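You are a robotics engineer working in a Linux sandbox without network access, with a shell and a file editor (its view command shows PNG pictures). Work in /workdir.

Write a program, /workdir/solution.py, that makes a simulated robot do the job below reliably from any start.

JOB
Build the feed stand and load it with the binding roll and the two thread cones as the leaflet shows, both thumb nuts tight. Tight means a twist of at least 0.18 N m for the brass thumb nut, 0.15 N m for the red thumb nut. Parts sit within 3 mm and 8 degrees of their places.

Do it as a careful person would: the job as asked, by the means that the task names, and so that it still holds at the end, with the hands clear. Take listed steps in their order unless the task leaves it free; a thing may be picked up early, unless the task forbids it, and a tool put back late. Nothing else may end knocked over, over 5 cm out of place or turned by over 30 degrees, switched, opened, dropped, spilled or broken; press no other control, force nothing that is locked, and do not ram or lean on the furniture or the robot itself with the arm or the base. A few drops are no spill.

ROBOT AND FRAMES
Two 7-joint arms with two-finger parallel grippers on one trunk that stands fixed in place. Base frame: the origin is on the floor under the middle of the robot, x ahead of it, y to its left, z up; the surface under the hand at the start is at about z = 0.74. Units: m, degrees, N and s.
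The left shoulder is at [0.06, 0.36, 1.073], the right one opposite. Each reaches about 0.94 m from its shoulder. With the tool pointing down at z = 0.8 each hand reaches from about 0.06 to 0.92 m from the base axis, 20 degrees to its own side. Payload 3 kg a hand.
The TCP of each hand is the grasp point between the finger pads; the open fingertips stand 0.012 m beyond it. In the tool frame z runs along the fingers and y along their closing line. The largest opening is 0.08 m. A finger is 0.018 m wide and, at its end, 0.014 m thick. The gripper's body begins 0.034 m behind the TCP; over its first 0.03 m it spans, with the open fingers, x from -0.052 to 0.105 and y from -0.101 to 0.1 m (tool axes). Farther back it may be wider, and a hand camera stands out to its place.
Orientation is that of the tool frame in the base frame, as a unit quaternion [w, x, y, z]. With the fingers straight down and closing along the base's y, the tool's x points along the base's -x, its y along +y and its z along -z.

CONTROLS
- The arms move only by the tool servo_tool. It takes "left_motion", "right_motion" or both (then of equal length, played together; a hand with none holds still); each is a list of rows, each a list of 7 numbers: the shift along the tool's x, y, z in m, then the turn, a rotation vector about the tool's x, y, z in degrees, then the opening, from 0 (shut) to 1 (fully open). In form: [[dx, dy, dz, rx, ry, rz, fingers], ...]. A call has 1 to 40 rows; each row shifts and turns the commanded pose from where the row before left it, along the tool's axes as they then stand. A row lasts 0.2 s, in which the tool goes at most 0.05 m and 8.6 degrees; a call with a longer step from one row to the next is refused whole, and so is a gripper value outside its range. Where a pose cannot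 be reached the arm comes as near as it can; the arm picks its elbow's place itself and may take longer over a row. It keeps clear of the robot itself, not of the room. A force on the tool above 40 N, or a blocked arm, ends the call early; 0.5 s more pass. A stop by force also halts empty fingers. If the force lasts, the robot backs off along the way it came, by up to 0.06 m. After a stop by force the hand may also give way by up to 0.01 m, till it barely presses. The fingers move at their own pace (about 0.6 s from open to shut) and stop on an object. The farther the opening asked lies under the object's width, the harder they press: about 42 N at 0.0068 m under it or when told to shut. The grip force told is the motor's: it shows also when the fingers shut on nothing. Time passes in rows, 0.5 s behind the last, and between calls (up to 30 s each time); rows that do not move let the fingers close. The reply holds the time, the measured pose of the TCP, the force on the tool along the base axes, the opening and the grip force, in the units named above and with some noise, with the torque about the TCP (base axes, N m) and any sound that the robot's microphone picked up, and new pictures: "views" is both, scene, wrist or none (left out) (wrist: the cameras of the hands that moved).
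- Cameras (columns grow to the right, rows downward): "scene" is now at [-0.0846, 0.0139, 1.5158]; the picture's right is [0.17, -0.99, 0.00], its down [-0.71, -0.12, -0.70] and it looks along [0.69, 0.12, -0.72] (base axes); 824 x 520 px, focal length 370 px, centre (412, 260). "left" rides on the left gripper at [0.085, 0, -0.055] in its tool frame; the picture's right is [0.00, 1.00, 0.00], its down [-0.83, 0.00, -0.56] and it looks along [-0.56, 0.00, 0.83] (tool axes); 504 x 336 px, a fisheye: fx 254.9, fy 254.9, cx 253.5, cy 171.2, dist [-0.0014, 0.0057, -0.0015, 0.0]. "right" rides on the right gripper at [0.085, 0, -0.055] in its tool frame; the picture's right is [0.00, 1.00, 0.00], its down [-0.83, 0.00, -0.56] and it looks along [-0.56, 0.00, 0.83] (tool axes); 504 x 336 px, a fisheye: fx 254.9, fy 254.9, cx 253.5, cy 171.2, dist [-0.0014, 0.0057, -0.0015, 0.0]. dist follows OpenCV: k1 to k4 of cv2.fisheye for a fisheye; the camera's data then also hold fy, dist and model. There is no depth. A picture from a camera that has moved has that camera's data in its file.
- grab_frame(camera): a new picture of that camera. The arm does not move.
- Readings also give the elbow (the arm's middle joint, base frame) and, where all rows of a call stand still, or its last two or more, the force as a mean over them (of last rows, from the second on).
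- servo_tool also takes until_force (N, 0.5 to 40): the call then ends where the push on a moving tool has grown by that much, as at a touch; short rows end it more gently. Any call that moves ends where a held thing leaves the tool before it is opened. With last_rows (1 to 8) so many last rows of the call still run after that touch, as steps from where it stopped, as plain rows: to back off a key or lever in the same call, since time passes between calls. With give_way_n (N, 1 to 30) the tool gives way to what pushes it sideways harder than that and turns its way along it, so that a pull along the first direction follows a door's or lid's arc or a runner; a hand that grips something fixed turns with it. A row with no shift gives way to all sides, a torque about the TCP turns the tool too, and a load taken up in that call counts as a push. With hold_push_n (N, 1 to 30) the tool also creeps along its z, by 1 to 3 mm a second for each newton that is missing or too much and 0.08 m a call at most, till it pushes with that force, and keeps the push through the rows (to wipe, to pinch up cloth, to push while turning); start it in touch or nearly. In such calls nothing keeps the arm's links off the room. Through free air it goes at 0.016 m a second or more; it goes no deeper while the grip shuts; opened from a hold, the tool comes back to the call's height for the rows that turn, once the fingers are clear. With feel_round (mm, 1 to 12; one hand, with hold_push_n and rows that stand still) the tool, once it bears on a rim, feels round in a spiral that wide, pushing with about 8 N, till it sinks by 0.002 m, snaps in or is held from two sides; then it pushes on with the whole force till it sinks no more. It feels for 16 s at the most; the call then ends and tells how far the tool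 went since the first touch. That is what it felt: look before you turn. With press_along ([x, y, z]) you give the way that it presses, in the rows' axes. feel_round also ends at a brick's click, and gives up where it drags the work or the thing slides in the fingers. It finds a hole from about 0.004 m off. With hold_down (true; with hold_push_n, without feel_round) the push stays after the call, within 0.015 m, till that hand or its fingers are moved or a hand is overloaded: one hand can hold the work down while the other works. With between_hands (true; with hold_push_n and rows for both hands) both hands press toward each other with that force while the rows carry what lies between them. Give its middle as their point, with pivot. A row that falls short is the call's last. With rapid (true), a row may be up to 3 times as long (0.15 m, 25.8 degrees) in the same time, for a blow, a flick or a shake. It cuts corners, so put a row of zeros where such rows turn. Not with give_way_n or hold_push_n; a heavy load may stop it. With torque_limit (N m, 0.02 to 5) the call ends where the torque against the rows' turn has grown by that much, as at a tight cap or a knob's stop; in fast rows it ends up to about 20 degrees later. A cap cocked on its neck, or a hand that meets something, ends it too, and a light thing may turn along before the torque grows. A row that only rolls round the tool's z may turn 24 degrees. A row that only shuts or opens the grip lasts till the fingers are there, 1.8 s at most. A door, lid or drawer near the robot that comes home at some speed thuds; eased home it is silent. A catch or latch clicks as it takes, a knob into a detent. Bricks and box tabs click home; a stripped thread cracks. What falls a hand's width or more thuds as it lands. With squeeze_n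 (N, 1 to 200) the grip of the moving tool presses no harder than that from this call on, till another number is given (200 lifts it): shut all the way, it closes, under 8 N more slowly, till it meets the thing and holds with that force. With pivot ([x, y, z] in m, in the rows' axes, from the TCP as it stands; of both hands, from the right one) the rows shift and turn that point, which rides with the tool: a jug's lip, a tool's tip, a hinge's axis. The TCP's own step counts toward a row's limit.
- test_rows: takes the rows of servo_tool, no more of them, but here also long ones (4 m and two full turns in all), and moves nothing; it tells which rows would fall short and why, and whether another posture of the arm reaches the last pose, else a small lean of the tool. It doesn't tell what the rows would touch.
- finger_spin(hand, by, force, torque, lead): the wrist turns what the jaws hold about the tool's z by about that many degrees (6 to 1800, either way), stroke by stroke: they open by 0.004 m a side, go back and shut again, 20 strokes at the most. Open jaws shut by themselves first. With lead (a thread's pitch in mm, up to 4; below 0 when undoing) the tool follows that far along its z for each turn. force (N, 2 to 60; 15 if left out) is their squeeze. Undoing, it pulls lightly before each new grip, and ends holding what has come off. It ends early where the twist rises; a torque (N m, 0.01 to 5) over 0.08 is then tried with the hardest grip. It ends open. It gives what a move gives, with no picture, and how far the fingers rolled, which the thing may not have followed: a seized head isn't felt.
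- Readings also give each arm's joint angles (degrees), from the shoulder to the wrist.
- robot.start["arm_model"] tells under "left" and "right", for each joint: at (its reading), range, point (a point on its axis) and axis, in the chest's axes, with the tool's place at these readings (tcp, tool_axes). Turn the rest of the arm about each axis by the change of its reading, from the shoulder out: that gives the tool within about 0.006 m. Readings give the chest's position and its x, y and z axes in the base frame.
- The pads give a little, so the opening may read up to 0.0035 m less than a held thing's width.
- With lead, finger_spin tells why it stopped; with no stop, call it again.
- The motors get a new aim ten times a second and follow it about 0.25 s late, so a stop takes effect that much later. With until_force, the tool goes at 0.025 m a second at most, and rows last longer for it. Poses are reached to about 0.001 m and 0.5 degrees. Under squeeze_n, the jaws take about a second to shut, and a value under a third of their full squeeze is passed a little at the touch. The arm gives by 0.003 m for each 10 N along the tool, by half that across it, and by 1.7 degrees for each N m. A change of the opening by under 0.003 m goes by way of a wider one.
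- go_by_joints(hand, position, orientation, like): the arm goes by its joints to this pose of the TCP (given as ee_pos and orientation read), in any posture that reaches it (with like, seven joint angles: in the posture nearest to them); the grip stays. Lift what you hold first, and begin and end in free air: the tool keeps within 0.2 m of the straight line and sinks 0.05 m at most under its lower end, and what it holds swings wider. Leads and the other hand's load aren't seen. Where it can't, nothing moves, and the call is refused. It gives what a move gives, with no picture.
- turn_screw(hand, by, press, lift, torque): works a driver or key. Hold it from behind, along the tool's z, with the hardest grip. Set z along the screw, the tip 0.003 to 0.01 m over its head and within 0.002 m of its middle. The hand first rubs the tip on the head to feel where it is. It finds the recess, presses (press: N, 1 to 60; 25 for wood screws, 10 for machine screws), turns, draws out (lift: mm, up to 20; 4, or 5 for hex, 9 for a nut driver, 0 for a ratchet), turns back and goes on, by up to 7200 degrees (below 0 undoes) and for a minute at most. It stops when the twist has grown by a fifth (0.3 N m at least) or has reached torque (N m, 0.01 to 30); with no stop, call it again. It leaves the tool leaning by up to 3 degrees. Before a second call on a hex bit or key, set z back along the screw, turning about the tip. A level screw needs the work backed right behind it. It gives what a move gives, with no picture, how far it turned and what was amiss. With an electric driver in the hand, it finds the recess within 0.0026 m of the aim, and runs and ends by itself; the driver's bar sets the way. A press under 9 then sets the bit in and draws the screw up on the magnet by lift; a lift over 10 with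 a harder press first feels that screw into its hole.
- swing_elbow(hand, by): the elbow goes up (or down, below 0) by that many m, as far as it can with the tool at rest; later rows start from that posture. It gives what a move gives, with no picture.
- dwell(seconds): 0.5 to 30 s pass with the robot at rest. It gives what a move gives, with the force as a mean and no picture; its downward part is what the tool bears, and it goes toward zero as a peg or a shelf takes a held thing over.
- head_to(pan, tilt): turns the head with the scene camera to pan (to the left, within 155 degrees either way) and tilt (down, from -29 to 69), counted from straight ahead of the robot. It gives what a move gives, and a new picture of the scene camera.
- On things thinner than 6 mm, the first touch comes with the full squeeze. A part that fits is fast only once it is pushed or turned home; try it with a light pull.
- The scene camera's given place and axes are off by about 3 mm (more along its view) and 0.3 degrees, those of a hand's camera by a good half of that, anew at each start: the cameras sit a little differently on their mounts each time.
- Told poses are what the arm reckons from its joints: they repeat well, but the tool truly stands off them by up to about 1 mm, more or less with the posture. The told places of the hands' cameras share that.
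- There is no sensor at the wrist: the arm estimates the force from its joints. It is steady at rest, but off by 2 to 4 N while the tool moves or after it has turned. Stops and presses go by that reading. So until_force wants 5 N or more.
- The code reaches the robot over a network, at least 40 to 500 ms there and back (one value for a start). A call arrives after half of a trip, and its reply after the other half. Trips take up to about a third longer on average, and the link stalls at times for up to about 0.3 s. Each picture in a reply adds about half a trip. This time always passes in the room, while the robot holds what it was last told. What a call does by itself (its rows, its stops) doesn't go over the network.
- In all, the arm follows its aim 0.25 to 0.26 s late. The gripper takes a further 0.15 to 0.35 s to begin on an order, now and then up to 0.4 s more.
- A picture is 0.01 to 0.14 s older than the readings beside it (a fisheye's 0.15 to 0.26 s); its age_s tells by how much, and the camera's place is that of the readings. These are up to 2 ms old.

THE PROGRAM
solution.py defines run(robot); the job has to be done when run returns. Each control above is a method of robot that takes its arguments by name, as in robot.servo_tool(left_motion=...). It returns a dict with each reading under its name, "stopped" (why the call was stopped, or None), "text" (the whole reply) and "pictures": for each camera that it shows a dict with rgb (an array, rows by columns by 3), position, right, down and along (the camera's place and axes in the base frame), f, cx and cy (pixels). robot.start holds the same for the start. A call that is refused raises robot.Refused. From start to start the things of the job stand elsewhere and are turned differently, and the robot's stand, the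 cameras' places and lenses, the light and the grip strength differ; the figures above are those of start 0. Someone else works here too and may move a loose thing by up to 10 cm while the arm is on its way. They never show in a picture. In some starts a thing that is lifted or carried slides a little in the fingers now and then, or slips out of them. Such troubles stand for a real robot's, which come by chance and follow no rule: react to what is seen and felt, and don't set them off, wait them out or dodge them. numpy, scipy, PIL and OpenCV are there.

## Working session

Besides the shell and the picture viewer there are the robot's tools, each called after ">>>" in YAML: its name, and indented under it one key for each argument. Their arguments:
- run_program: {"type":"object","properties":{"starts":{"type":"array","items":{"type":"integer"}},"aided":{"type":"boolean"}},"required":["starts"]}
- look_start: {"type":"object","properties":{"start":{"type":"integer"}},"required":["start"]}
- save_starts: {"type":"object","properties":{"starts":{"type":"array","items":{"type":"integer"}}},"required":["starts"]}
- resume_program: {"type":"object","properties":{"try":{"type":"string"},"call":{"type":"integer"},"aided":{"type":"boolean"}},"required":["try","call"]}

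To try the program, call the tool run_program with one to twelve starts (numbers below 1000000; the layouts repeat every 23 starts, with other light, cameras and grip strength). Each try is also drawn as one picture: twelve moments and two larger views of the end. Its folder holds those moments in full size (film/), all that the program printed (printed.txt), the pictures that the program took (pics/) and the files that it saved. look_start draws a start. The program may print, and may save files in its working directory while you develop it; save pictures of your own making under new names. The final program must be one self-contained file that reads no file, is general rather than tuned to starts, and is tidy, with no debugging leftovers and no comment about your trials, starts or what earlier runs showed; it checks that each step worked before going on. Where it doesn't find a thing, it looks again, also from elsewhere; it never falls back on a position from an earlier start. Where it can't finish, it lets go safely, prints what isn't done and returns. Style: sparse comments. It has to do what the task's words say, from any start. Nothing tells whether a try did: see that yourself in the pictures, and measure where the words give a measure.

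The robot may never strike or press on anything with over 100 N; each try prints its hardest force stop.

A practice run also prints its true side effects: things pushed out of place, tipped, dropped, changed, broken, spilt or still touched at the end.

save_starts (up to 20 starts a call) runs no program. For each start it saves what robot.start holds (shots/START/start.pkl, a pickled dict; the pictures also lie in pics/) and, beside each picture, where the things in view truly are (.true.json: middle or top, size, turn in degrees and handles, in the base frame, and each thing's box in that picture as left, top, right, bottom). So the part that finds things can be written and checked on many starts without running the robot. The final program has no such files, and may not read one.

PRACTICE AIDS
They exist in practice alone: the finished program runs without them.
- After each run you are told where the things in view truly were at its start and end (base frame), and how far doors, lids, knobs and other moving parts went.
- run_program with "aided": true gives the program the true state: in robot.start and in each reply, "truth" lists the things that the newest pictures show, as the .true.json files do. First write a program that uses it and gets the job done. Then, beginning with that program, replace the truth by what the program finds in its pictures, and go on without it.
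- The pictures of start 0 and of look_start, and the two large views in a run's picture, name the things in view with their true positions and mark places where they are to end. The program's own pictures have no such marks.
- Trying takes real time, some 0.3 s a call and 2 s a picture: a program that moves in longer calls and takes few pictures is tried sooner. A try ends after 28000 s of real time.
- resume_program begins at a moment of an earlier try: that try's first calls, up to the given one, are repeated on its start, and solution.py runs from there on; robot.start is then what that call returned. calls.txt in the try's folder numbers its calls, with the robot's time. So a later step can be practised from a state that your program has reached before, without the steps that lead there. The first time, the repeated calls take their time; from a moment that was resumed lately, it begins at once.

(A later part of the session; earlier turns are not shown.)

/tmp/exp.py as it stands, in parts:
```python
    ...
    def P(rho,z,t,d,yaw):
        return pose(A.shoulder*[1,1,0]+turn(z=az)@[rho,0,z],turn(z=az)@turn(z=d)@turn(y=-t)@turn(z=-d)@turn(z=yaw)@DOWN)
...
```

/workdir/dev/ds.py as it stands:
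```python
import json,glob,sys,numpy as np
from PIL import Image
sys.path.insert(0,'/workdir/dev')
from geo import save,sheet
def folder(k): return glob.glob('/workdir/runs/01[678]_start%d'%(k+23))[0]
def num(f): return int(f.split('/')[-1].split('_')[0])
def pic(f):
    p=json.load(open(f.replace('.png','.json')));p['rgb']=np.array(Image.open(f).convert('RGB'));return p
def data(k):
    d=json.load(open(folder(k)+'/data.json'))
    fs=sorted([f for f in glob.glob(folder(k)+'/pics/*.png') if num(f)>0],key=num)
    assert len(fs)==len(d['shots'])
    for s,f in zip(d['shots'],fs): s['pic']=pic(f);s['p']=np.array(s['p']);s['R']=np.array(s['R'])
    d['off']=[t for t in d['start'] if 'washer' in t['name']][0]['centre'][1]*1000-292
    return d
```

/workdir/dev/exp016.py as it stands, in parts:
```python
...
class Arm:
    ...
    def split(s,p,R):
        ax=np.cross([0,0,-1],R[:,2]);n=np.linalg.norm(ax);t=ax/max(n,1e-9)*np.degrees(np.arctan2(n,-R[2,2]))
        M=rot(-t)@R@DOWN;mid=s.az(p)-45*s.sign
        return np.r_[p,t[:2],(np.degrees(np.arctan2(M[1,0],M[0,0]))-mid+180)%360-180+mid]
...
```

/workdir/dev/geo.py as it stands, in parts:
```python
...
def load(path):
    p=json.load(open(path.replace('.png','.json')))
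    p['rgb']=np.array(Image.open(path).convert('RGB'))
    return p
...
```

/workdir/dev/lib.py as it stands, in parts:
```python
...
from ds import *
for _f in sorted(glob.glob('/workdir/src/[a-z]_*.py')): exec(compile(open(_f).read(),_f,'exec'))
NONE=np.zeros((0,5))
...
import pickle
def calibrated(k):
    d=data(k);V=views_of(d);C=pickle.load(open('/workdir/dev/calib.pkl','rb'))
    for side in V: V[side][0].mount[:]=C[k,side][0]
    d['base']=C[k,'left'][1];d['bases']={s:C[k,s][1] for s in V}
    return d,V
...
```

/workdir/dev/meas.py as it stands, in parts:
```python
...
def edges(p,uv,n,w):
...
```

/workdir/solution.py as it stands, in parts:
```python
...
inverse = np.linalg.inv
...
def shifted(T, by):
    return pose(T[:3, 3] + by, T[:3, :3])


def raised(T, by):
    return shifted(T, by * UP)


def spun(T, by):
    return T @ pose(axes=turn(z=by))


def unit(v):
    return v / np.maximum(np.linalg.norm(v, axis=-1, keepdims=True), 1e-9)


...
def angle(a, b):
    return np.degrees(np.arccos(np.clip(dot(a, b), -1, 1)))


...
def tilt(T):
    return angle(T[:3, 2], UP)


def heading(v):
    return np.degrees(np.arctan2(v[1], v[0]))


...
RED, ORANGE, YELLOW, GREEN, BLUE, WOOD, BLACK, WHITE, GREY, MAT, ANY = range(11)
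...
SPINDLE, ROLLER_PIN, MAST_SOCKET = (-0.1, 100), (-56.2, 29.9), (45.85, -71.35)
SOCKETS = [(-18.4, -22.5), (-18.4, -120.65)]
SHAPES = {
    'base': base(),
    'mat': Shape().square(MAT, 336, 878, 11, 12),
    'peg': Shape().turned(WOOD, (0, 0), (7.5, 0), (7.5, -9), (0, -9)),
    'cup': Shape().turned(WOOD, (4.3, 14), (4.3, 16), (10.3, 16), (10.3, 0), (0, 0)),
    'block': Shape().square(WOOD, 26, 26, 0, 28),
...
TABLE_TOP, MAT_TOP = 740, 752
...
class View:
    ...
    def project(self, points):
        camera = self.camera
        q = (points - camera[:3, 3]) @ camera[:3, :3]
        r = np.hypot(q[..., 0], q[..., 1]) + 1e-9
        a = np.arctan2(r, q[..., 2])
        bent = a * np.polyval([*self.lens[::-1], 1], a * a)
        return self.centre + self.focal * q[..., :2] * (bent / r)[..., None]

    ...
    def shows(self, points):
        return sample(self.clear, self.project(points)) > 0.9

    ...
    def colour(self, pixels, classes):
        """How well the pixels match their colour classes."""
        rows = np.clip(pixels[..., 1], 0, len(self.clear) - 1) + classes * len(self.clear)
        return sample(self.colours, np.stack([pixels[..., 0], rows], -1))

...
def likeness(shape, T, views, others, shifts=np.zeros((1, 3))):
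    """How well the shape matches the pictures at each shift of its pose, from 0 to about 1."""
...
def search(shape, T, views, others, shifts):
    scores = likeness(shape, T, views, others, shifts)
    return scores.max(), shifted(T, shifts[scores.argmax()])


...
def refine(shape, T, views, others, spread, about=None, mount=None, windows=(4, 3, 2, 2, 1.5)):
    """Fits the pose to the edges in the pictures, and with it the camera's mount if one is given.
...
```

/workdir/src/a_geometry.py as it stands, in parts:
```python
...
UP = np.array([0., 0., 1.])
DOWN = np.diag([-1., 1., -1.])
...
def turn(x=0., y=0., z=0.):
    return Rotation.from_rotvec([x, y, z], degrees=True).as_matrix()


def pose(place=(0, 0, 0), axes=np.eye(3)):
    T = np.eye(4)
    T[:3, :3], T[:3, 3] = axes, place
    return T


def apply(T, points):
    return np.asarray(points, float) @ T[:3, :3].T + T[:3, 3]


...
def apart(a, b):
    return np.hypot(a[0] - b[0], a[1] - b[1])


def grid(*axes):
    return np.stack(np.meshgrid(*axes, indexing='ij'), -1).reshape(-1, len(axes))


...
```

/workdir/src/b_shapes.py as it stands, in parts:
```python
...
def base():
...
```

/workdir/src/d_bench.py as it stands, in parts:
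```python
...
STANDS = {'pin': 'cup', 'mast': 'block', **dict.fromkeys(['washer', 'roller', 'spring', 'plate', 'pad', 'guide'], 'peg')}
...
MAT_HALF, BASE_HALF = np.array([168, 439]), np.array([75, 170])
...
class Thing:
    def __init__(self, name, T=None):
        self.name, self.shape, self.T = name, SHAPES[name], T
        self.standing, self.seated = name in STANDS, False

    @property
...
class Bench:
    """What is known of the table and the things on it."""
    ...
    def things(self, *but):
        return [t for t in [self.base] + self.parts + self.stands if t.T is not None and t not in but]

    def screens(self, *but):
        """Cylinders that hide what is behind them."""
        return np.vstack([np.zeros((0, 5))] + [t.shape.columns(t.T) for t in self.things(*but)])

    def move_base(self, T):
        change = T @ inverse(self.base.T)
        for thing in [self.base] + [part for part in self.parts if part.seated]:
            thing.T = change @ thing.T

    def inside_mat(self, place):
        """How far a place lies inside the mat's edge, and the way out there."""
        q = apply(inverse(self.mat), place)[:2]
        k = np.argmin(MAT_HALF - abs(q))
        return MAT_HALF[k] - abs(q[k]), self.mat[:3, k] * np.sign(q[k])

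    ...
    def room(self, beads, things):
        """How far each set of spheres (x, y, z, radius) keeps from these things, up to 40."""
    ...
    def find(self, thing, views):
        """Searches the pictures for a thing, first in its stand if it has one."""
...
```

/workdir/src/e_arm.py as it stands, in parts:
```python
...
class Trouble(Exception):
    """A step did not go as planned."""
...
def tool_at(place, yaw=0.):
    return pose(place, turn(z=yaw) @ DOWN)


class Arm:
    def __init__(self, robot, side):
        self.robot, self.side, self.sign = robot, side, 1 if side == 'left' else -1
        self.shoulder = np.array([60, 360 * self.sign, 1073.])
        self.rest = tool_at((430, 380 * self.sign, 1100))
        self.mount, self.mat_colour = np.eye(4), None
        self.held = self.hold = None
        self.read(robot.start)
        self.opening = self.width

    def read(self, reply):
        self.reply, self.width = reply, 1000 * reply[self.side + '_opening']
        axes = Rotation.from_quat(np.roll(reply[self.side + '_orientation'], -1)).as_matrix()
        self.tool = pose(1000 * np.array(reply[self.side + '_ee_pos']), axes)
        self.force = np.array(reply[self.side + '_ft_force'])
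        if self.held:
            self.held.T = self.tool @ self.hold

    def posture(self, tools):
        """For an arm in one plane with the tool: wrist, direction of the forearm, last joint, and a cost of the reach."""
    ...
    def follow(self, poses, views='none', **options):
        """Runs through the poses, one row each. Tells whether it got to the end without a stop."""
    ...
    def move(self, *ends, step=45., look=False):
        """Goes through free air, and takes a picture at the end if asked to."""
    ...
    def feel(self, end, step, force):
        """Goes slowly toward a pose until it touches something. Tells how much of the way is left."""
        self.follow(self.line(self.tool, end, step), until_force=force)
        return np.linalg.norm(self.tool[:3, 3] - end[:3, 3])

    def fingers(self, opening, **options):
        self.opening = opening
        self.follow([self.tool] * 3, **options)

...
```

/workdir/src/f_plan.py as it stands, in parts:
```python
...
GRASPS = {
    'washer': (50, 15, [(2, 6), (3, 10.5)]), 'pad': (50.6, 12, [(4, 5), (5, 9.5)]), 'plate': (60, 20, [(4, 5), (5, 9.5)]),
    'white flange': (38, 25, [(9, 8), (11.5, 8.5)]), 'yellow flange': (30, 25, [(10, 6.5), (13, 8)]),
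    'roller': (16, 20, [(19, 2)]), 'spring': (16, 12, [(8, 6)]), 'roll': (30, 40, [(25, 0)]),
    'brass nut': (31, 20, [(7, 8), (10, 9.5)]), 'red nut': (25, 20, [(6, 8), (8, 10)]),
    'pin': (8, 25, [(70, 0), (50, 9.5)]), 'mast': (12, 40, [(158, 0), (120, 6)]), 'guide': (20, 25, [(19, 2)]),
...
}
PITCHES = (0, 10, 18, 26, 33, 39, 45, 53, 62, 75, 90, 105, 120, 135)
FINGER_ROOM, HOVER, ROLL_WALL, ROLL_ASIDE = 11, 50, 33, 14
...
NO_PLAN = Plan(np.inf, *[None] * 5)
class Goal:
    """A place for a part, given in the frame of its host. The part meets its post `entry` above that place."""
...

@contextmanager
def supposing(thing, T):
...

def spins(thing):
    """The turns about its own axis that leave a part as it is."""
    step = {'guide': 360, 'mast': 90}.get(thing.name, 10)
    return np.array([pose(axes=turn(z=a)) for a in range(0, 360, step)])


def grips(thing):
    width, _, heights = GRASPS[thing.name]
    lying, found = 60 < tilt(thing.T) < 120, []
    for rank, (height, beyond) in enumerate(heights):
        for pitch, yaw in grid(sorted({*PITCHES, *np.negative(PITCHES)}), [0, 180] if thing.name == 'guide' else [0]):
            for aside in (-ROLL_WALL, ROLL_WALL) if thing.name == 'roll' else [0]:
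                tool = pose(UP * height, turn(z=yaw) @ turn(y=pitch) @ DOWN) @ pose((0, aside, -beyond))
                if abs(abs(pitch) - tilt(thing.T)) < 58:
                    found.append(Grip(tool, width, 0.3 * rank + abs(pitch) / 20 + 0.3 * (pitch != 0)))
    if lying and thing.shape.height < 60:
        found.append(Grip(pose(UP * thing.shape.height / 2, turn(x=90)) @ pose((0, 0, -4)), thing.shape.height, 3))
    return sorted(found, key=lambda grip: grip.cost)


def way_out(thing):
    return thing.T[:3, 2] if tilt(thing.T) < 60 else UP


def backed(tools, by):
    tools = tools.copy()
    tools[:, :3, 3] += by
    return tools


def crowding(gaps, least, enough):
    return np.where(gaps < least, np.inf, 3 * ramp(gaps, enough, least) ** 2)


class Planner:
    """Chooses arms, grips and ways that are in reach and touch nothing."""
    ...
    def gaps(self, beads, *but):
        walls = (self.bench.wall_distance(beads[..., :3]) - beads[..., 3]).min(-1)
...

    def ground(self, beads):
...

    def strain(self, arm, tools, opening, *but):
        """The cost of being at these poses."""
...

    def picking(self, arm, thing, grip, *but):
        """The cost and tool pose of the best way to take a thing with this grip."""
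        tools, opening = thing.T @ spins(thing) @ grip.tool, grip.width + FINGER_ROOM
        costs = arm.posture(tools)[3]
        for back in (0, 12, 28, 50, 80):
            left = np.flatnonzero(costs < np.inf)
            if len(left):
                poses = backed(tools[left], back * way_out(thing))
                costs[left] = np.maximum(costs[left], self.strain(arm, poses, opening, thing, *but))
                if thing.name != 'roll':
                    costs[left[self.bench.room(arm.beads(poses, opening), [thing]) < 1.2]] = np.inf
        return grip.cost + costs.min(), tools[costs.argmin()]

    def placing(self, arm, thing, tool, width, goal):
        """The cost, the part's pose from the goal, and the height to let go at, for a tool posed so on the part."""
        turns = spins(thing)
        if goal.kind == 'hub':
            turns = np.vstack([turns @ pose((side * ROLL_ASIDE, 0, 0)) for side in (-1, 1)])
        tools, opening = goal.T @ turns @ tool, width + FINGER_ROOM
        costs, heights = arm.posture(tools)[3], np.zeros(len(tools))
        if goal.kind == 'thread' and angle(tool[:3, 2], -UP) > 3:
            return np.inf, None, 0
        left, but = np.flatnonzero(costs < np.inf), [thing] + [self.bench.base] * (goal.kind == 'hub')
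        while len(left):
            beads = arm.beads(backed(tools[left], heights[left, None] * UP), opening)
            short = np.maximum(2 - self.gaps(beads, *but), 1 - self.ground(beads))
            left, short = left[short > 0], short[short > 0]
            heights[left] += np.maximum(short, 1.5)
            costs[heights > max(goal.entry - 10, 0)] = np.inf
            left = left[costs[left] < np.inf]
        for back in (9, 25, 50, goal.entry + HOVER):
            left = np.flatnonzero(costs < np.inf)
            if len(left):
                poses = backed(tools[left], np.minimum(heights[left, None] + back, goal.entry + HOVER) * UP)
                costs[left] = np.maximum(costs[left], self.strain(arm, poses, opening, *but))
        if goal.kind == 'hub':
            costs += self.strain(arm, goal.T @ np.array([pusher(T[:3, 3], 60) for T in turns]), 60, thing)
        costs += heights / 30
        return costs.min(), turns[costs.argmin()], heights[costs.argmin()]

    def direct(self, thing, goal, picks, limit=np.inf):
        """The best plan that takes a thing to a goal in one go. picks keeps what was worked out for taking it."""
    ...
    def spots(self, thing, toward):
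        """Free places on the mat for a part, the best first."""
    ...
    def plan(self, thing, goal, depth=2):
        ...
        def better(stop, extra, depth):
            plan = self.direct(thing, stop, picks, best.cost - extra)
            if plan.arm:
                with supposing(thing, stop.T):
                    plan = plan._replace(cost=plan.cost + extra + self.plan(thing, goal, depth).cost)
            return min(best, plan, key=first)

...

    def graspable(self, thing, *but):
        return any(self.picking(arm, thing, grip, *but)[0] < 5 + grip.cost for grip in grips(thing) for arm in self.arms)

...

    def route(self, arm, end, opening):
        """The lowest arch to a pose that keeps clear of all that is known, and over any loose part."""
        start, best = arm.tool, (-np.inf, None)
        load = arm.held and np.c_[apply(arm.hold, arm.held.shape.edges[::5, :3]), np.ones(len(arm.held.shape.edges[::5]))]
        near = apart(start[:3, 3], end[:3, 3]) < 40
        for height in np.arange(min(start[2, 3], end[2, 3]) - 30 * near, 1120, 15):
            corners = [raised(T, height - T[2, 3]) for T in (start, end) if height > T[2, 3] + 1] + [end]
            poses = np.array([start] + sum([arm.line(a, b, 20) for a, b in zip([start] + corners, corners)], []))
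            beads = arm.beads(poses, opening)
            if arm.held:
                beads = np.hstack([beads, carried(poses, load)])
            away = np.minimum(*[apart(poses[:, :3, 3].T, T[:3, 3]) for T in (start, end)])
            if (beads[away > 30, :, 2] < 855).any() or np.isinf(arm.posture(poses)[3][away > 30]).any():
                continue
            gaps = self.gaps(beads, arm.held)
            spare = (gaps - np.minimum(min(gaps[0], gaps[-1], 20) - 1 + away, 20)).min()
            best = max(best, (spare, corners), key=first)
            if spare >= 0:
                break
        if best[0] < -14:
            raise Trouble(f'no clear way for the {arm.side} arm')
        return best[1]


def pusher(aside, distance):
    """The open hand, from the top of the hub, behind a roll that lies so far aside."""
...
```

```bash
cd /workdir/dev; cat > t23.py <<'EOF'
from lib import *
for k in (15,18):
    b,goal=pickle.load(open('/tmp/stuck%d.pkl'%k,'rb'));arms=[Arm(Fake,s) for s in ('left','right')];P=Planner(b,arms);t=b.parts[14];arm=arms[1]
    print('==',k,t.T[:3,3].round(),t.T[:3,2].round(2),[(o.name,o.T[:3,3].round()) for o in b.things(t) if apart(o.middle,t.middle)<200])
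    res=[]
    for h,e,p in grid([8,14,20,26,33],[0,4,8],np.arange(45,150,5)):
      for s in (1,-1):
        g=Grip(pose(UP*h,turn(y=p*s)@DOWN)@pose((0,0,-e)),29,0)
        tools=t.T@spins(t)@g.tool;c=arm.posture(tools)[3];ok=c<np.inf
        if not ok.any(): continue
        beads=arm.beads(tools[ok],g.width+11)
        G={o.name:b.room(beads,[o]) for j,o in enumerate(b.things(t)) if apart(o.middle,t.middle)<400}
        G['ground']=P.ground(beads)+1;G['self']=b.room(beads,[t])+1
        M=np.array(list(G.values()));j=M.min(0).argmax();o=M[:,j].argsort()[:2]
        res.append((M[:,j].min(),h,e,p*s,round(c[ok][j],1),[(list(G)[q],round(M[q,j],1)) for q in o]))
    for r in sorted(res,key=first,reverse=True)[:10]: print(r[1:])
EOF
OMP_NUM_THREADS=1 python t23.py | sed 's/np.float64//g'
```

```text
== 15 [ 934. -392.  758.] [-0.91  0.41 -0.11] [('peg', array([ 835., -255.,  761.])), ('block', array([ 845., -337.,  752.]))]
(np.int64(33), np.int64(8), np.int64(-75), (0.8), [('block', (4.5)), ('self', (6.2))])
(np.int64(26), np.int64(8), np.int64(-80), (1.1), [('self', (4.3)), ('ground', (4.9))])
(np.int64(26), np.int64(8), np.int64(-75), (1.0), [('self', (4.3)), ('block', (5.9))])
(np.int64(8), np.int64(8), np.int64(-65), (0.9), [('self', (4.2)), ('block', (5.2))])
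(np.int64(8), np.int64(8), np.int64(-70), (0.9), [('self', (4.2)), ('ground', (5.8))])
(np.int64(14), np.int64(8), np.int64(-70), (0.9), [('self', (4.2)), ('block', (6.1))])
(np.int64(20), np.int64(8), np.int64(-70), (0.6), [('self', (4.2)), ('ground', (4.6))])
(np.int64(20), np.int64(8), np.int64(-75), (0.9), [('self', (4.2)), ('ground', (5.0))])
(np.int64(14), np.int64(8), np.int64(-75), (1.0), [('self', (4.2)), ('ground', (5.7))])
(np.int64(14), np.int64(4), np.int64(-70), (1.0), [('self', (4.2)), ('block', (5.0))])
== 18 [ 902. -352.  759.] [ 0.99 -0.12 -0.11] [('black cone', array([ 829., -420.,  742.])), ('peg', array([ 835., -257.,  761.])), ('block', array([ 845., -339.,  753.]))]
(np.int64(8), np.int64(8), np.int64(115), (1.2), [('self', (4.2)), ('black cone', (6.1))])
(np.int64(14), np.int64(8), np.int64(115), (1.3), [('self', (4.2)), ('black cone', (6.9))])
(np.int64(26), np.int64(8), np.int64(120), (1.3), [('self', (4.2)), ('block', (5.2))])
(np.int64(8), np.int64(4), np.int64(115), (1.2), [('self', (4.2)), ('block', (5.8))])
(np.int64(20), np.int64(8), np.int64(120), (1.1), [('block', (3.9)), ('self', (4.2))])
(np.int64(14), np.int64(8), np.int64(120), (1.0), [('block', (3.6)), ('self', (4.2))])
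(np.int64(33), np.int64(8), np.int64(125), (1.2), [('block', (2.6)), ('ground', (4.0))])
(np.int64(8), np.int64(8), np.int64(120), (0.9), [('block', (2.5)), ('self', (4.2))])
(np.int64(8), np.int64(8), np.int64(-115), (0.9), [('ground', (2.5)), ('block', (3.2))])
(np.int64(8), np.int64(0), np.int64(115), (1.3), [('block', (2.0)), ('self', (4.2))])
```

```bash
cd /workdir; python - <<'EOF'
p='src/f_plan.py';s=open(p).read()
a=s.index("@contextmanager");b=s.index("def spins(thing):")
s=s[:a]+s[b:]
s=s.replace("PITCHES = (0, 10, 18, 26, 33, 39, 45, 53, 62, 75, 90, 105, 120, 135)","PITCHES = (0, 10, 18, 26, 33, 39, 45, 53, 62, 70, 77, 90, 100, 110, 117, 124, 135)")
s=s.replace("for rank, (height, beyond) in enumerate(heights):","for rank, (height, beyond) in enumerate(heights + [(thing.shape.height / 2, 8)] * int(lying)):")
s=s.replace("with supposing(thing, stop.T):\n                    plan = plan._replace","with self.bench.supposing({thing: stop.T}):\n                    plan = plan._replace")
a=s.index("    def graspable(");b=s.index("    def route(")
s=s[:a]+'''    def graspable(self, thing, moves):
        """Whether a thing could be taken once parts had been moved to these poses, or away."""
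        with self.bench.supposing(moves):
            return any(self.picking(arm, thing, grip)[0] < 5 + grip.cost for grip in grips(thing) for arm in self.arms)

    def aside(self, thing, needed, moves):
        """A plan that sets a thing down before the base so that the needed one can be taken."""
        picks = {}
        for stop, _ in self.spots(thing, apply(self.bench.base.T, [-BASE_HALF[0] - 45, 0, 0])):
            plan = self.direct(thing, stop, picks)
            if plan.arm and self.graspable(needed, {**moves, thing: stop.T}):
                return plan
        return NO_PLAN

    def clearing(self, thing, loose):
        """A plan that moves one of the fewest parts that keep the hand from a thing."""
        away = {part: None for part in loose if apart(part.middle, thing.middle) < 300}
        if not self.graspable(thing, away):
            return NO_PLAN
        for part in sorted(away, key=lambda part: -apart(part.middle, thing.middle)):
            fewer = {other: None for other in away if other is not part}
            if self.graspable(thing, fewer):
                away = fewer
        return min([NO_PLAN] + [self.aside(part, thing, away) for part in away], key=first)

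    def next_move(self, things, goal):
        """The move for one of these like parts, or first for a part that is in its way or would be shut in by it."""
        plan = min((self.plan(thing, goal) for thing in things), key=first)
        loose = [part for part in self.bench.parts if not part.seated and part.T is not None and part not in things]
        if not plan.arm:
            return min((self.clearing(thing, loose) for thing in things), key=first)
        for part in loose if plan.goal is goal else ():
            if apart(part.middle, goal.T[:3, 3]) < 250 and not part.standing and not self.graspable(part, {plan.thing: goal.T}):
                rescue = self.aside(part, part, {plan.thing: goal.T})
                if rescue.arm:
                    return rescue
        return plan

'''+s[b:]
s=s.replace("def picking(self, arm, thing, grip, *but):","def picking(self, arm, thing, grip):").replace("self.strain(arm, poses, opening, thing, *but))","self.strain(arm, poses, opening, thing))")
open(p,'w').write(s)
p='src/d_bench.py';s=open(p).read()
s=s.replace('''    def inside_mat(''','''    def lift(self, thing):
        if thing.standing:
            self.stands, thing.standing = self.stands + [Thing(STANDS[thing.name], thing.T)], False

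    @contextmanager
    def supposing(self, moves):
        stands, before = self.stands, [(thing, thing.T, thing.standing) for thing in moves]
        for thing, T in moves.items():
            self.lift(thing)
            thing.T = T
        yield
        self.stands = stands
        for thing, thing.T, thing.standing in before:
            pass

    def inside_mat(''').replace("""        for thing, thing.T, thing.standing in before:
            pass
""","""        for thing, T, standing in before:
            thing.T, thing.standing = T, standing
""")
open(p,'w').write(s)
EOF
cd dev; export OMP_NUM_THREADS=1; python t19.py 15 0 2 13 > /tmp/a 2>&1 & python t19.py 18 7 > /tmp/b 2>&1; wait; cat /tmp/a /tmp/b
```

```text
15 21s mast:r>mat[576, 60] c0.9 p0 h0 | holder:r>mat[628, -301] c12.9 p77 h0 | holder:r c4.3 p45 h0
0 11s brass nut:l>mat[746, 360] c4.6 p17 h0 | holder:r c5.7 p45 h0 | mast:r>mat[576, 60] c0.9 p0 h0
2 7s red nut:r>mat[676, -220] c6.2 p25 h0
13 7s holder:r c6.6 p61 h0 | red nut:r>mat[676, -170] c6.7 p25 h0
18 19s mast:r>mat[576, 60] c0.9 p0 h0 | holder:r>mat[666, -250] c17.4 p117 h0 | holder:r c5.3 p52 h0
7 8s brass nut:l>mat[746, 360] c4.6 p17 h0 | black cone:r>mat[666, -180] c2.3 p25 h0 | holder:r c3.8 p32 h0
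```

```bash
cd /workdir; cat > src/g_eyes.py <<'EOF'

# ---------------------------------------------------------------- looking

class Eyes:
    """Takes the pictures and keeps the bench up to date."""

    def __init__(self, bench, arms, planner):
        self.bench, self.arms, self.planner = bench, arms, planner

    def travel(self, arm, end, look=False):
        for other in self.arms:
            if other is not arm and apart(other.tool[:3, 3], other.rest[:3, 3]) > 20:
                other.move(*self.planner.route(other, other.rest))
        return arm.move(*self.planner.route(arm, end), look=look)

    def overview(self, arm, again=0):
        """High poses from which a hand sees its half of the table."""
        x, y, _ = self.bench.base.T[:3, 3]
        stops = [[(-115, 130, 0), (-115, 380, 0), (75, 330, -90), (75, 150, 70)],
                 [(-170, 260, 0), (-40, 400, -150), (60, 250, -30), (-20, 40, -140), (-60, 60, 60)]][again]
        return [tool_at((x + dx, y + arm.sign * dy, 1020), arm.sign * yaw) for dx, dy, yaw in stops]

    def find_base(self, views):
        base, places = self.bench.base, grid(np.arange(450, 950, 5.), np.arange(-400, 500, 5.), [MAT_TOP + 12])
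        blue = np.max([view.colour(view.project(places), BLUE) * view.shows(places) for view in views], 0)
        place = places[cv2.blur(blue.reshape(100, -1), (68, 30)).argmax()] - 12 * UP
        line, others = np.arange(-30, 31, 3.), self.bench.screens(base, *[part for part in self.bench.parts if part.seated])
        score, T = max((search(base.shape, pose(place, turn(z=a)), views, others, grid(line, line, [0]))
                        for a in range(-21, 22, 3)), key=first)
        T, _ = refine(base.shape, T, views, others, [5, 5, 1, 0.1, 0.1, 2], windows=(6, 4, 3, 2))
        score = likeness(base.shape, T, views, others)[0]
        log('base', T, score)
        return T if score > 0.4 else None

    def survey(self):
        """Finds the base, calibrates both cameras on it, and finds the mat and the parts."""
        bench, views, high = self.bench, [], []
        for arm in self.arms:
            arm.move(raised(arm.tool, max(0, 1020 - arm.tool[2, 3])), arm.rest)
        for y in (150, 30, 280):
            views.append(self.arms[0].move(tool_at((560, y, 1020)), look=True))
            bench.base.T = self.find_base(views)
            if bench.base.T is not None:
                break
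        else:
            raise Trouble('the base is not to be seen')
        for arm in self.arms:
            over = bench.base.T[:3, 3] * [1, 1, 0] + [0, 40 * arm.sign, 0]
            round_base = [tool_at(over + z * UP, heading(over - arm.shoulder) + arm.sign * yaw)
                          for z, yaw in ((990, 80), (905, 80), (905, 0), (905, -80), (905, -160))]
            views = [arm.move(T, look=True) for T in self.overview(arm) + round_base]
            arm.move(raised(arm.tool, 115), arm.rest)
            bench.base.T, share = refine(bench.base.shape, bench.base.T, views, np.zeros((0, 5)), [5, 5, 1, 0.1, 0.1, 2],
                                         mount=arm.mount, windows=(8, 6, 4, 3, 2, 2, 1.5, 1.5))
            log('calibrated', arm, bench.base.T, share)
            high += views[:5]
        line = np.arange(-40, 41, 2.)
        _, T = search(SHAPES['mat'], raised(bench.base.T, TABLE_TOP - MAT_TOP), high, bench.screens(), grid(line, line, [0]))
        bench.mat, _ = refine(SHAPES['mat'], T, high, bench.screens(), [5, 5, 0.1, 0, 0, 1])
        for part in bench.parts:
            score = bench.find(part, high)
            log('found', part, score)

    def seek(self, thing):
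        """Looks for a part round the place where it was last, then all over the table."""
        rounds = [[(arm, T) for T in self.overview(arm, again)] for again in (0, 1) for arm in self.arms]
        if thing.last is not None:
            arm = min(self.arms, key=lambda arm: apart(arm.shoulder, thing.last))
            out = unit((thing.last - arm.shoulder) * [1, 1, 0])
            over = arm.shoulder + out * min(apart(arm.shoulder, thing.last) - 30, 740) - 93 * UP
            rounds.insert(0, [(arm, tool_at(over, heading(out) + arm.sign * yaw)) for yaw in (70, -20, -130)])
        views = []
        for stops in rounds:
            views += [self.travel(arm, T, look=True) for arm, T in stops]
            score = self.bench.find(thing, views)
            log('found', thing, score)
            if score:
                return
        raise Trouble(f'the {thing.name} is not to be found')

    def inspect(self, thing, views):
        """Measures a part that should be where it was. Tells whether it is."""
        shape, others, line = thing.look, self.bench.screens(thing), np.arange(-4., 5)
        uneven = tilt(thing.T) > 3 or abs(self.bench.inside_mat(thing.middle)[0]) < shape.radius + 3
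        lean = 4 if uneven else 1 if thing.name in ('pin', 'mast') else 0.4
        _, T = search(shape, thing.T, views, others, grid(line, line, [0]))
        T, share = refine(shape, T, views, others, [2, 2, 1 + lean / 4, lean, lean, 3])
        score = likeness(shape, T, views, others)[0]
        log('inspect', thing, T, views, score, share)
        if score > thing.fair:
            thing.T = T
        return score > thing.fair

    def inspect_hold(self, arm, view):
        """Measures how a part sits in the fingers. Tells by how much it has moved."""
        thing, tool = arm.held, arm.tool
        shape, others = thing.shape, self.bench.screens(thing)
        firm, _ = refine(shape, thing.T, [view], others, [0.6, 0.2, 0.6, 0.3, 0.7, 0.3], tool, windows=(3, 2, 1.5, 1.5))
        shifts = grid(np.arange(-8., 9), [0], np.arange(-8., 15)) @ tool[:3, :3].T
        _, slid = max((search(shape, tool @ pose(axes=turn(y=a)) @ arm.hold, [view], others, shifts)
                       for a in (0, -4, 4, -8, 8, -14, 14, -21, 21, -30, 30)), key=first)
        slid, _ = refine(shape, slid, [view], others, [2, 0.5, 2, 1, 4, 1], tool)
        scores = [likeness(shape, T, [view], others)[0] for T in (firm, slid)]
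        T = slid if scores[1] > scores[0] + 0.08 else firm
        log('hold', arm, firm, slid, [view], scores)
        if max(scores) < thing.fair - 0.15:
            raise Trouble(f'the {thing.name} is not in the fingers as it should be')
        moved = np.linalg.norm(apply(T, shape.edges[:, :3]) - apply(thing.T, shape.edges[:, :3]), axis=1).max()
        thing.T, arm.hold = T, inverse(tool) @ T
        return moved

    def inspect_host(self, goal, views):
        """Measures the base, and the lean of the pin or mast that a part is to go on."""
        bench, host = self.bench, goal.host
        T, share = refine(bench.base.shape, bench.base.T, views, bench.screens(bench.base), [1.5, 1.5, 0.8, 0.1, 0.1, 0.3],
                          pose(goal.T[:3, 3]), windows=(6, 4, 3, 2, 1.5))
        log('host', bench.base, T, views, share)
        if share < 0.3:
            raise Trouble('the base is not where it was')
        bench.move_base(T)
        if host is not bench.base:
            T, share = refine(host.shape, host.T, views, bench.screens(host), [0.15, 0.15, 0.3, 0.8, 0.8, 1],
                              raised(host.T, 10), windows=(6, 4, 3, 2, 1.5))
            log('host', host, T, views, share)
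            if share > 0.3:
                bench.move_post(host, T)

    def height_on_post(self, thing, goal, views, heights):
        """The height over its goal at which a part is seen, of these or near them; None if it is not seen there."""
        shape, others = thing.shape, self.bench.screens(thing)
        line = np.arange(-1.5, 1.6, 0.75)
        start = goal.T @ pose(axes=goal.T[:3, :3].T @ thing.T[:3, :3]) if not shape.round else goal.T
        _, T = max((search(shape, raised(start, h), views, others, grid(line, line, line)) for h in heights), key=first)
        T = pose(goal.T[:3, 3] + goal.T[:3, 2] * (T[2, 3] - goal.T[2, 3]), T[:3, :3])
        T, share = refine(shape, T, views, others, [0.5, 0.5, 2, 0.8, 0.8, 2])
        score = likeness(shape, T, views, others)[0]
        log('onpost', thing, goal, T, views, score, share)
        if score < thing.fair:
            return None
        thing.T = T
        return T[2, 3] - goal.T[2, 3]
EOF
cat > src/h_job.py <<'EOF'

# ---------------------------------------------------------------- the job

# Each step: the part, its post, the height of its foot over the base's foot, and the height at which it meets the post.
STEPS = [('roller', ROLLER_PIN, 12, 47), ('washer', SPINDLE, 12, 86), ('white flange', SPINDLE, 16, 86),
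         ('roll', SPINDLE, 31, 86), ('yellow flange', SPINDLE, 44, 86), ('spring', SPINDLE, 61, 86),
         ('brass nut', SPINDLE, 78.3, 86),
         *[(name, socket, *heights) for name, *heights in (('pin', 12, 29.6), ('plate', 30, 96), ('pad', 33, 96), ('holder', 41, 96))
           for socket in SOCKETS],
         ('black cone', SOCKETS[0], 41, 96), ('red cone', SOCKETS[1], 41, 96),
         ('mast', MAST_SOCKET, 12, 42), ('guide', MAST_SOCKET, 161, 180), ('red nut', MAST_SOCKET, 183, 192.5)]
THREAD_PITCH = {'brass nut': 1.25, 'red nut': 1.0}
HUB_HEIGHT = 12


class Job:
    def __init__(self, robot):
        self.bench, self.arms = Bench(), [Arm(robot, side) for side in ('left', 'right')]
        self.planner = Planner(self.bench, self.arms)
        self.eyes = Eyes(self.bench, self.arms, self.planner)
        self.posts = {}

    def pick(self, plan):
        """Takes a part as planned, unless it turns out to lie otherwise."""
        arm, thing, eyes = plan.arm, plan.thing, self.eyes
        on_part, out = inverse(thing.T) @ plan.tool, way_out(thing)
        arm.opening, views = plan.grip.width + FINGER_ROOM, []
        for lookout in (self.planner.lookout(arm, plan.tool, out), None):
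            views.append(eyes.travel(arm, shifted(thing.T @ on_part, 28 * out) if lookout is None else lookout, look=True))
            if not eyes.inspect(thing, views):
                thing.lose()
                return False
            change = inverse(plan.tool) @ thing.T @ on_part
            if np.linalg.norm(change[:3, 3]) > 5 or tilt(change) > 6:
                return False
        tool = thing.T @ on_part
        arm.move(shifted(tool, 20 * out))
        if arm.feel(tool, 4, 10) > 2.5 and arm.feel(tool, 2, 10) > 2.5:
            raise Trouble(f'the fingers met something at the {thing.name}')
        arm.fingers(0, squeeze_n=GRASPS[thing.name][1])
        log('grip', arm, plan)
        if not -6 < arm.width - plan.grip.width < 4:
            raise Trouble(f'the fingers missed the {thing.name}')
        self.bench.lift(thing)
        arm.held, arm.grip_width = thing, plan.grip.width
        arm.hold = shifted(inverse(on_part), (inverse(arm.tool) @ tool)[:3, 3] * [1, 0, 1])
        arm.move(shifted(arm.tool, 45 * out), step=12)
        return True

    def lower(self, arm, goal):
        """Brings the held part onto its goal, down to where it can be let go."""
        thing, views = arm.held, []
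        for nudges in ([0], [0], [0, 90, 180, 270], [0, 45, 135, 225, 315], [0]):
            cost, spin, release = self.planner.placing(arm, thing, inverse(arm.hold), arm.grip_width, goal)
            if cost == np.inf:
                break

            def at(height, nudge=0):
                aside = turn(z=nudge) @ [1.3 * bool(nudge), 0, height]
                return goal.T @ pose(aside) @ spin @ inverse(arm.hold)

            views.append(self.eyes.travel(arm, at(goal.entry + HOVER), look=True))
            moved = self.eyes.inspect_hold(arm, views[-1])
            if goal.host:
                self.eyes.inspect_host(goal, views[-1:])
            if moved > 3:
                continue
            for nudge in nudges:
                arm.move(at(goal.entry + 5, nudge))
                if not goal.host or goal.kind == 'thread':
                    left = arm.feel(at(goal.entry - 2, nudge), 1.2, 6)
                    log('touch', arm, left)
                    if left < 4.5:
                        return spin
                    continue
                left = arm.feel(at(goal.entry - 5, nudge), 1.2, 7)
                log('entry', arm, left)
                if left < 2:
                    left = arm.feel(at(release + 4), 5, 9)
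                    left = arm.feel(at(release - (release == 0)), 1.5, 8)
                    log('down', arm, left)
                    return spin
        raise Trouble(f'the {thing.name} would not go to its place')

    def let_go(self, arm):
        arm.held = None
        arm.fingers(arm.grip_width + FINGER_ROOM)

    def put(self, arm, goal):
        thing = arm.held
        spin = self.lower(arm, goal)
        if goal.kind == 'thread':
            self.screw(arm, goal)
        else:
            self.let_go(arm)
        thing.T = goal.T @ spin
        clear = max(goal.T[2, 3] + goal.entry + 25 - (arm.tool @ arm.hold)[2, 3], 0) + 20
        arm.move(raised(arm.tool, 20), step=10)
        view = arm.move(raised(arm.tool, clear), look=True)
        if goal.kind == 'hub':
            goal, view = self.centre_roll(arm, thing, goal, spin[:3, 3])
        if not goal.host:
            if not self.eyes.inspect(thing, [view]):
                thing.lose()
            return
        height = self.eyes.height_on_post(thing, goal, [view], [0])
        if height is None or abs(height) > 2.5:
            thing.lose()
            raise Trouble(f'the {thing.name} does not sit in its place')
        thing.seated, thing.host = True, goal.host

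    def centre_roll(self, arm, roll, goal, aside):
        """Pushes the roll with two fingers till it drops over the hub."""
        arm.opening = 60
        self.eyes.travel(arm, raised(goal.T @ pusher(aside, 72), 60))
        arm.move(goal.T @ pusher(aside, 72), step=15)
        arm.feel(goal.T @ pusher(aside, 52), 3, 9)
        left = arm.feel(goal.T @ pusher(aside, 45), 1.2, 8)
        log('push', arm, left)
        view = arm.move(goal.T @ pusher(aside, 54), raised(goal.T @ pusher(aside, 54), 85), step=25, look=True)
        return Goal(goal.host, raised(goal.offset, -HUB_HEIGHT)), view

    def stroke(self, arm, start, squeeze, rate, count):
        """Grips, turns clockwise, lets go and winds back. The fingers slip once the nut holds against them."""
        arm.move(start)
        arm.fingers(0, squeeze_n=squeeze)
        gripped = arm.width > arm.grip_width - 6
        arm.follow([spun(arm.tool, rate * k) for k in range(1, count + 1)])
        log('stroke', arm, squeeze)
        self.let_go(arm)
        back = int(rate * count / 20) + 1
        arm.follow([spun(arm.tool, -rate * count * k / back) for k in range(1, back + 1)])
        if not gripped:
            raise Trouble('the nut has left its post')

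    def screw(self, arm, goal):
        """Runs the nut down with a light grip till it sinks no more, then tightens it with a firm one."""
        nut, pitch = arm.held, THREAD_PITCH[arm.held.name]
        axes, reach = arm.tool[:3, :3], arm.hold[2, 3]
        arm.held = None

        def at(height):
            return pose(goal.T[:3, 3] + goal.T[:3, 2] * (height + reach), axes)

        height = goal.entry
        for _ in range(9):
            for k in range(3):
                self.stroke(arm, at(max(height - (k + 0.5) * pitch * 2 / 3, 0)), 11, 20, 12)
            view = arm.move(at(height + 25), look=True)
            self.eyes.inspect_host(goal, [view])
            before, height = height, self.eyes.height_on_post(nut, goal, [view], np.arange(-1, goal.entry + 2, 2))
            log('height', height)
            if height is None:
                raise Trouble(f'the {nut.name} is not on its post')
            if before - height < 0.6 * pitch and height < 2:
                break
        else:
            raise Trouble(f'the {nut.name} does not go down')
        for _ in range(2):
            self.stroke(arm, at(height), 34, 5, 14)

    def recover(self):
        """Frees the hands after a step has gone wrong."""
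        for arm in self.arms:
            thing = arm.held
            if thing and arm.width > arm.grip_width - 6:
                arm.follow(arm.line(arm.tool, raised(arm.tool, 40), 15))
                self.put(arm, next(self.planner.spots(thing, arm.tool[:3, 3]))[0])
            elif apart(arm.tool[:3, 3], arm.rest[:3, 3]) > 20:
                if thing:
                    thing.lose()
                arm.held = None
                arm.fingers(min(max(arm.opening, arm.width + FINGER_ROOM), 80))
                arm.follow(arm.line(arm.tool, raised(arm.tool, max(30, 900 - arm.tool[2, 3])), 15))

    def goal(self, name, post, foot, entry):
        kind = 'hub' if name == 'roll' else 'thread' if name in THREAD_PITCH else 'post'
        if post in self.posts:
            return Goal(self.posts[post], pose(UP * (foot - 12)), entry - foot, kind)
        return Goal(self.bench.base, pose((*post, foot)), entry - foot, kind)

    def fit(self, name, post, foot, entry):
        """Does one step of the leaflet."""
        goal = self.goal(name, post, foot, entry)
        things = [part for part in self.bench.parts if part.name == name and not part.seated]
        for _ in range(14):
            try:
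                for thing in things:
                    if thing.T is None:
                        self.eyes.seek(thing)
                plan = self.planner.next_move(things, goal)
                log('plan', name, plan, goal)
                if not plan.arm:
                    things[0].lose()
                    raise Trouble(f'there is no way to take the {name}')
                if self.pick(plan):
                    self.put(plan.arm, plan.goal)
                if plan.thing.seated:
                    if name in ('pin', 'mast'):
                        self.posts[post] = plan.thing
                    return
            except Trouble as trouble:
                print(f'Trying again: {trouble}.')
                log('trouble', self)
                self.recover()
        raise Trouble(f'the {name} could not be fitted')

    def build(self):
        steps = list(STEPS)
        try:
            self.eyes.survey()
            while steps:
                self.fit(*steps[0])
                steps.pop(0)
            print('The feed stand is built and loaded, and both thumb nuts are tight.')
        except Trouble as trouble:
            print(f'Stopped: {trouble}. Not fitted: {", ".join(step[0] for step in steps)}.')
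        for arm in self.arms:
            arm.move(raised(arm.tool, max(0, 1020 - arm.tool[2, 3])), arm.rest)


def run(robot):
    Job(robot).build()
EOF
python - <<'EOF'
p='src/f_plan.py';s=open(p).read()
s=s.replace("def route(self, arm, end, opening):","def route(self, arm, end):").replace("beads = arm.beads(poses, opening)\n            if arm.held:","beads = arm.beads(poses, max(arm.opening, arm.width))\n            if arm.held:")
s=s.replace("""        costs += heights / 30
""","""        if goal.kind == 'thread':
            costs += abs(arm.posture(tools)[2] + 45 * arm.sign - 120) / 60
        costs += heights / 30
""")
s=s.replace("""    def route(""","""    def lookout(self, arm, tool, out):
        \"\"\"A pose from which the camera sees the place of a grasp from another side.\"\"\"
        choices = grid([70, 110, 150], [70, -70, 40, -40, 0])
        tools = np.array([spun(shifted(tool, back * out), roll) for back, roll in choices])
        beads = arm.beads(tools, 80)
        costs = arm.posture(tools)[3] + crowding(self.gaps(beads), 2.5, 30) + (choices[:, 0] - abs(choices[:, 1])) / 40
        return tools[costs.argmin()]

    def route(""")
s=s.replace("""            beads = arm.beads(backed(tools[left], heights[left, None] * UP), opening)
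            short = np.maximum(2 - self.gaps(beads, *but), 1 - self.ground(beads))""","""            beads = arm.beads(backed(tools[left], heights[left, None] * UP), opening)
            short = np.maximum(2 - self.gaps(beads, *but), 0.5 - self.ground(beads))""")
s=s.replace("costs[heights > max(goal.entry - 10, 0)] = np.inf","costs[heights > max(goal.entry - 10, 0)] = np.inf")
open(p,'w').write(s)
p='src/d_bench.py';s=open(p).read()
s=s.replace("""        self.standing, self.seated = name in STANDS, False
""","""        self.standing, self.seated, self.host, self.last = name in STANDS, False, None, None

    def lose(self):
        self.T, self.last = None, self.last if self.T is None else self.middle
""")
s=s.replace("""    def lift(self, thing):""","""    def move_post(self, post, T):
        change = T @ inverse(post.T)
        for thing in [post] + [part for part in self.parts if part.host is post]:
            thing.T = change @ thing.T

    def lift(self, thing):""")
open(p,'w').write(s)
p='src/e_arm.py';s=open(p).read()
s=s.replace("self.held = self.hold = None\n","self.held = self.hold = self.grip_width = None\n")
open(p,'w').write(s)
EOF
cat > dev/devlog.py <<'EOF'


# ---- development logging
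import pickle, time
REC = dict(views={}, fits=[], calls=0, moves=[])
STATE = {}
def _r(v, n=1): return np.round(np.asarray(v, float), n).tolist()
def _rv(T): return Rotation.from_matrix(T[:3, :3]).as_rotvec(degrees=True)
def _d(A, B, at=None):
    at = np.zeros(3) if at is None else at
    return '%s %s' % (_r(apply(B, at) - apply(A, at)), _r(_rv(pose(axes=B[:3, :3] @ A[:3, :3].T))))
LINES = []
def say(*a):
    LINES.append('%4d %5.0f ' % (REC['calls'], STATE.get('t', 0)) + ' '.join(map(str, a)))
    open('log.txt', 'a').write(LINES[-1] + '\n')
def _fit(kind, thing, T, views, **k):
    b = STATE['job'].bench
    REC['fits'].append(dict(kind=kind, name=thing.name, standing=thing.standing, before=thing.T, T=T, views=[v.id for v in views], others=b.screens(thing), call=REC['calls'], **k))
TRUE = {'washer': 'washer', 'white flange': 'white', 'roll': 'binding', 'yellow flange': 'yellow', 'spring': 'spring', 'roller': 'roller', 'pin': 'spool pin', 'plate': 'plate', 'pad': 'foam', 'holder': 'holder', 'black cone': 'black thread', 'red cone': 'red thread'}
def _true(thing, T):
    mid = apply(T, UP * thing.shape.height / 2)
    L = [t for t in STATE.get('truth') or [] if TRUE.get(thing.name, '?') in t['name']]
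    if not L: return ''
    t = min(L, key=lambda t: np.linalg.norm(mid - 1000 * np.array(t['centre'])))
    return 'TRUE-est %s tilt %s' % (_r(1000 * np.array(t['centre']) - mid), t['tilt'])
def log(kind, *a):
    if kind == 'follow':
        arm, part, opt = a
        REC['moves'].append((REC['calls'], arm.side, part[-1], arm.tool, arm.force, arm.width, arm.reply[arm.side + '_joint angles'], opt))
        if arm.reply['stopped'] and 'until_force' not in opt: say('STOPPED', arm.reply['stopped'], _r(arm.tool[:3, 3]))
        extra = [l for l in arm.reply['text'].split('\n') if any(w in l.lower() for w in ('sound', 'thud', 'crack', 'click', 'heard', 'microphone'))]
        if extra: say('SOUND', extra)
    elif kind == 'view':
        arm, v = a; v.id = REC['calls']
        REC['views'][v.id] = dict(side=arm.side, tool=arm.tool, width=arm.width, mount=arm.mount, mat_colour=v.mat_colour, truth=arm.reply.get('truth'))
    elif kind == 'base': say('base', _r(a[0][:3, 3]), _r(_rv(a[0])), _r(a[1], 2))
    elif kind == 'calibrated': say('calibrated', a[0].side, _r(a[1][:3, 3]), _r(_rv(a[1]), 2), 'mount', _r(a[0].mount[:3, 3]), _r(_rv(a[0].mount), 2), _r(a[2], 2))
    elif kind == 'found': say('found', a[0].name, _r(a[1], 2), *(() if a[0].T is None else (_r(a[0].T[:3, 3]), 't%d' % tilt(a[0].T), a[0].standing)))
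    elif kind == 'inspect':
        t, T, views, score, share = a; _fit(kind, t, T, views, score=score); say('  inspect', t.name, _d(t.T, T), 'score %.2f share %.2f' % (score, share), _true(t, T))
    elif kind == 'hold':
        arm, firm, slid, views, scores = a; t = arm.held; I = inverse(arm.tool); _fit(kind, t, firm, views, slid=slid, scores=scores)
        say('  hold', 'firm', _d(I @ t.T, I @ firm), 'slid', _d(I @ t.T, I @ slid), _r(scores, 2), _true(t, firm))
    elif kind == 'host':
        t, T, views, share = a; _fit(kind, t, T, views, score=share); say('  host', t.name, _d(t.T, T, UP * t.shape.height), 'share %.2f' % share, 'at', _r(T[:3, 3]), 't%.1f' % tilt(T))
    elif kind == 'onpost':
        t, goal, T, views, score, share = a; _fit(kind, t, T, views, score=score); say('  onpost', t.name, _r(T[:3, 3] - goal.T[:3, 3]), 't%.1f' % tilt(T), 'score %.2f share %.2f' % (score, share), _true(t, T))
    elif kind == 'plan':
        name, p, goal = a
        say('PLAN', name, *(('none',) if not p.arm else (p.thing.name, p.arm.side, 'cost %.1f pitch %d' % (p.cost, angle(p.grip.tool[:3, 2], -UP)), 'from', _r(p.thing.T[:3, 3], 0), '' if p.goal is goal else 'to %s' % _r(p.goal.T[:3, 3], 0))))
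        pickle.dump(REC, open('rec.pkl', 'wb'))
    elif kind == 'grip': say('  grip w %.1f (%.1f) F %s' % (a[0].width, a[1].grip.width, _r(a[0].force)), a[0].reply[a[0].side + '_grasp_force'])
    elif kind in ('touch', 'entry', 'down', 'push'): say('  ' + kind, 'left %.1f F %s' % (a[1], _r(a[0].force)), 'z %.1f' % a[0].tool[2, 3], 'stop' if a[0].reply['stopped'] else '')
    elif kind == 'stroke': say('    stroke', a[1], 'w %.1f F %s M %s z %.1f' % (a[0].width, _r(a[0].force), a[0].reply[a[0].side + '_moment'], a[0].tool[2, 3]), a[0].reply[a[0].side + '_grasp_force'])
    elif kind == 'trouble':
        import sys
        say('TROUBLE', sys.exc_info()[1]); pickle.dump(a[0].bench, open('bench%d.pkl' % REC['calls'], 'wb')) if False else None
    else: say(kind, *a)
class Counting:
    def __init__(s, robot): s.robot = robot; s.start = robot.start; s.Refused = robot.Refused
    def __getattr__(s, name):
        def call(**k):
            r = getattr(s.robot, name)(**k); REC['calls'] += 1
            STATE['t'] = r.get('time_s', STATE.get('t', 0))
            if r.get('pictures'): STATE['truth'] = r.get('truth')
            return r
        return call
def run(robot):
    job = STATE['job'] = Job(Counting(robot))
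    try:
        job.build()
    finally:
        REC['end'] = [(t.name, t.T, t.seated) for t in [job.bench.base] + job.bench.parts]
        pickle.dump(REC, open('rec.pkl', 'wb'))
EOF
cat > build.py <<'EOF'
"""python build.py [final]: joins src/ into solution.py"""
import glob, re, sys
text = ''.join(open(f).read() + '\n' for f in sorted(glob.glob('/workdir/src/[a-z]_*.py'))).rstrip('\n') + '\n'
text = re.sub(r'\n{4,}', '\n\n\n', text)
if sys.argv[1:] == ['final']:
    text = re.sub(r'^ *log\(.*\n', '', text, flags=re.M)
else:
    text += open('/workdir/dev/devlog.py').read()
compile(text, 'solution.py', 'exec')
open('/workdir/solution.py', 'w').write(text)
print(len(text.split('\n')), 'lines')
EOF
python build.py
```

```text
1578 lines
```

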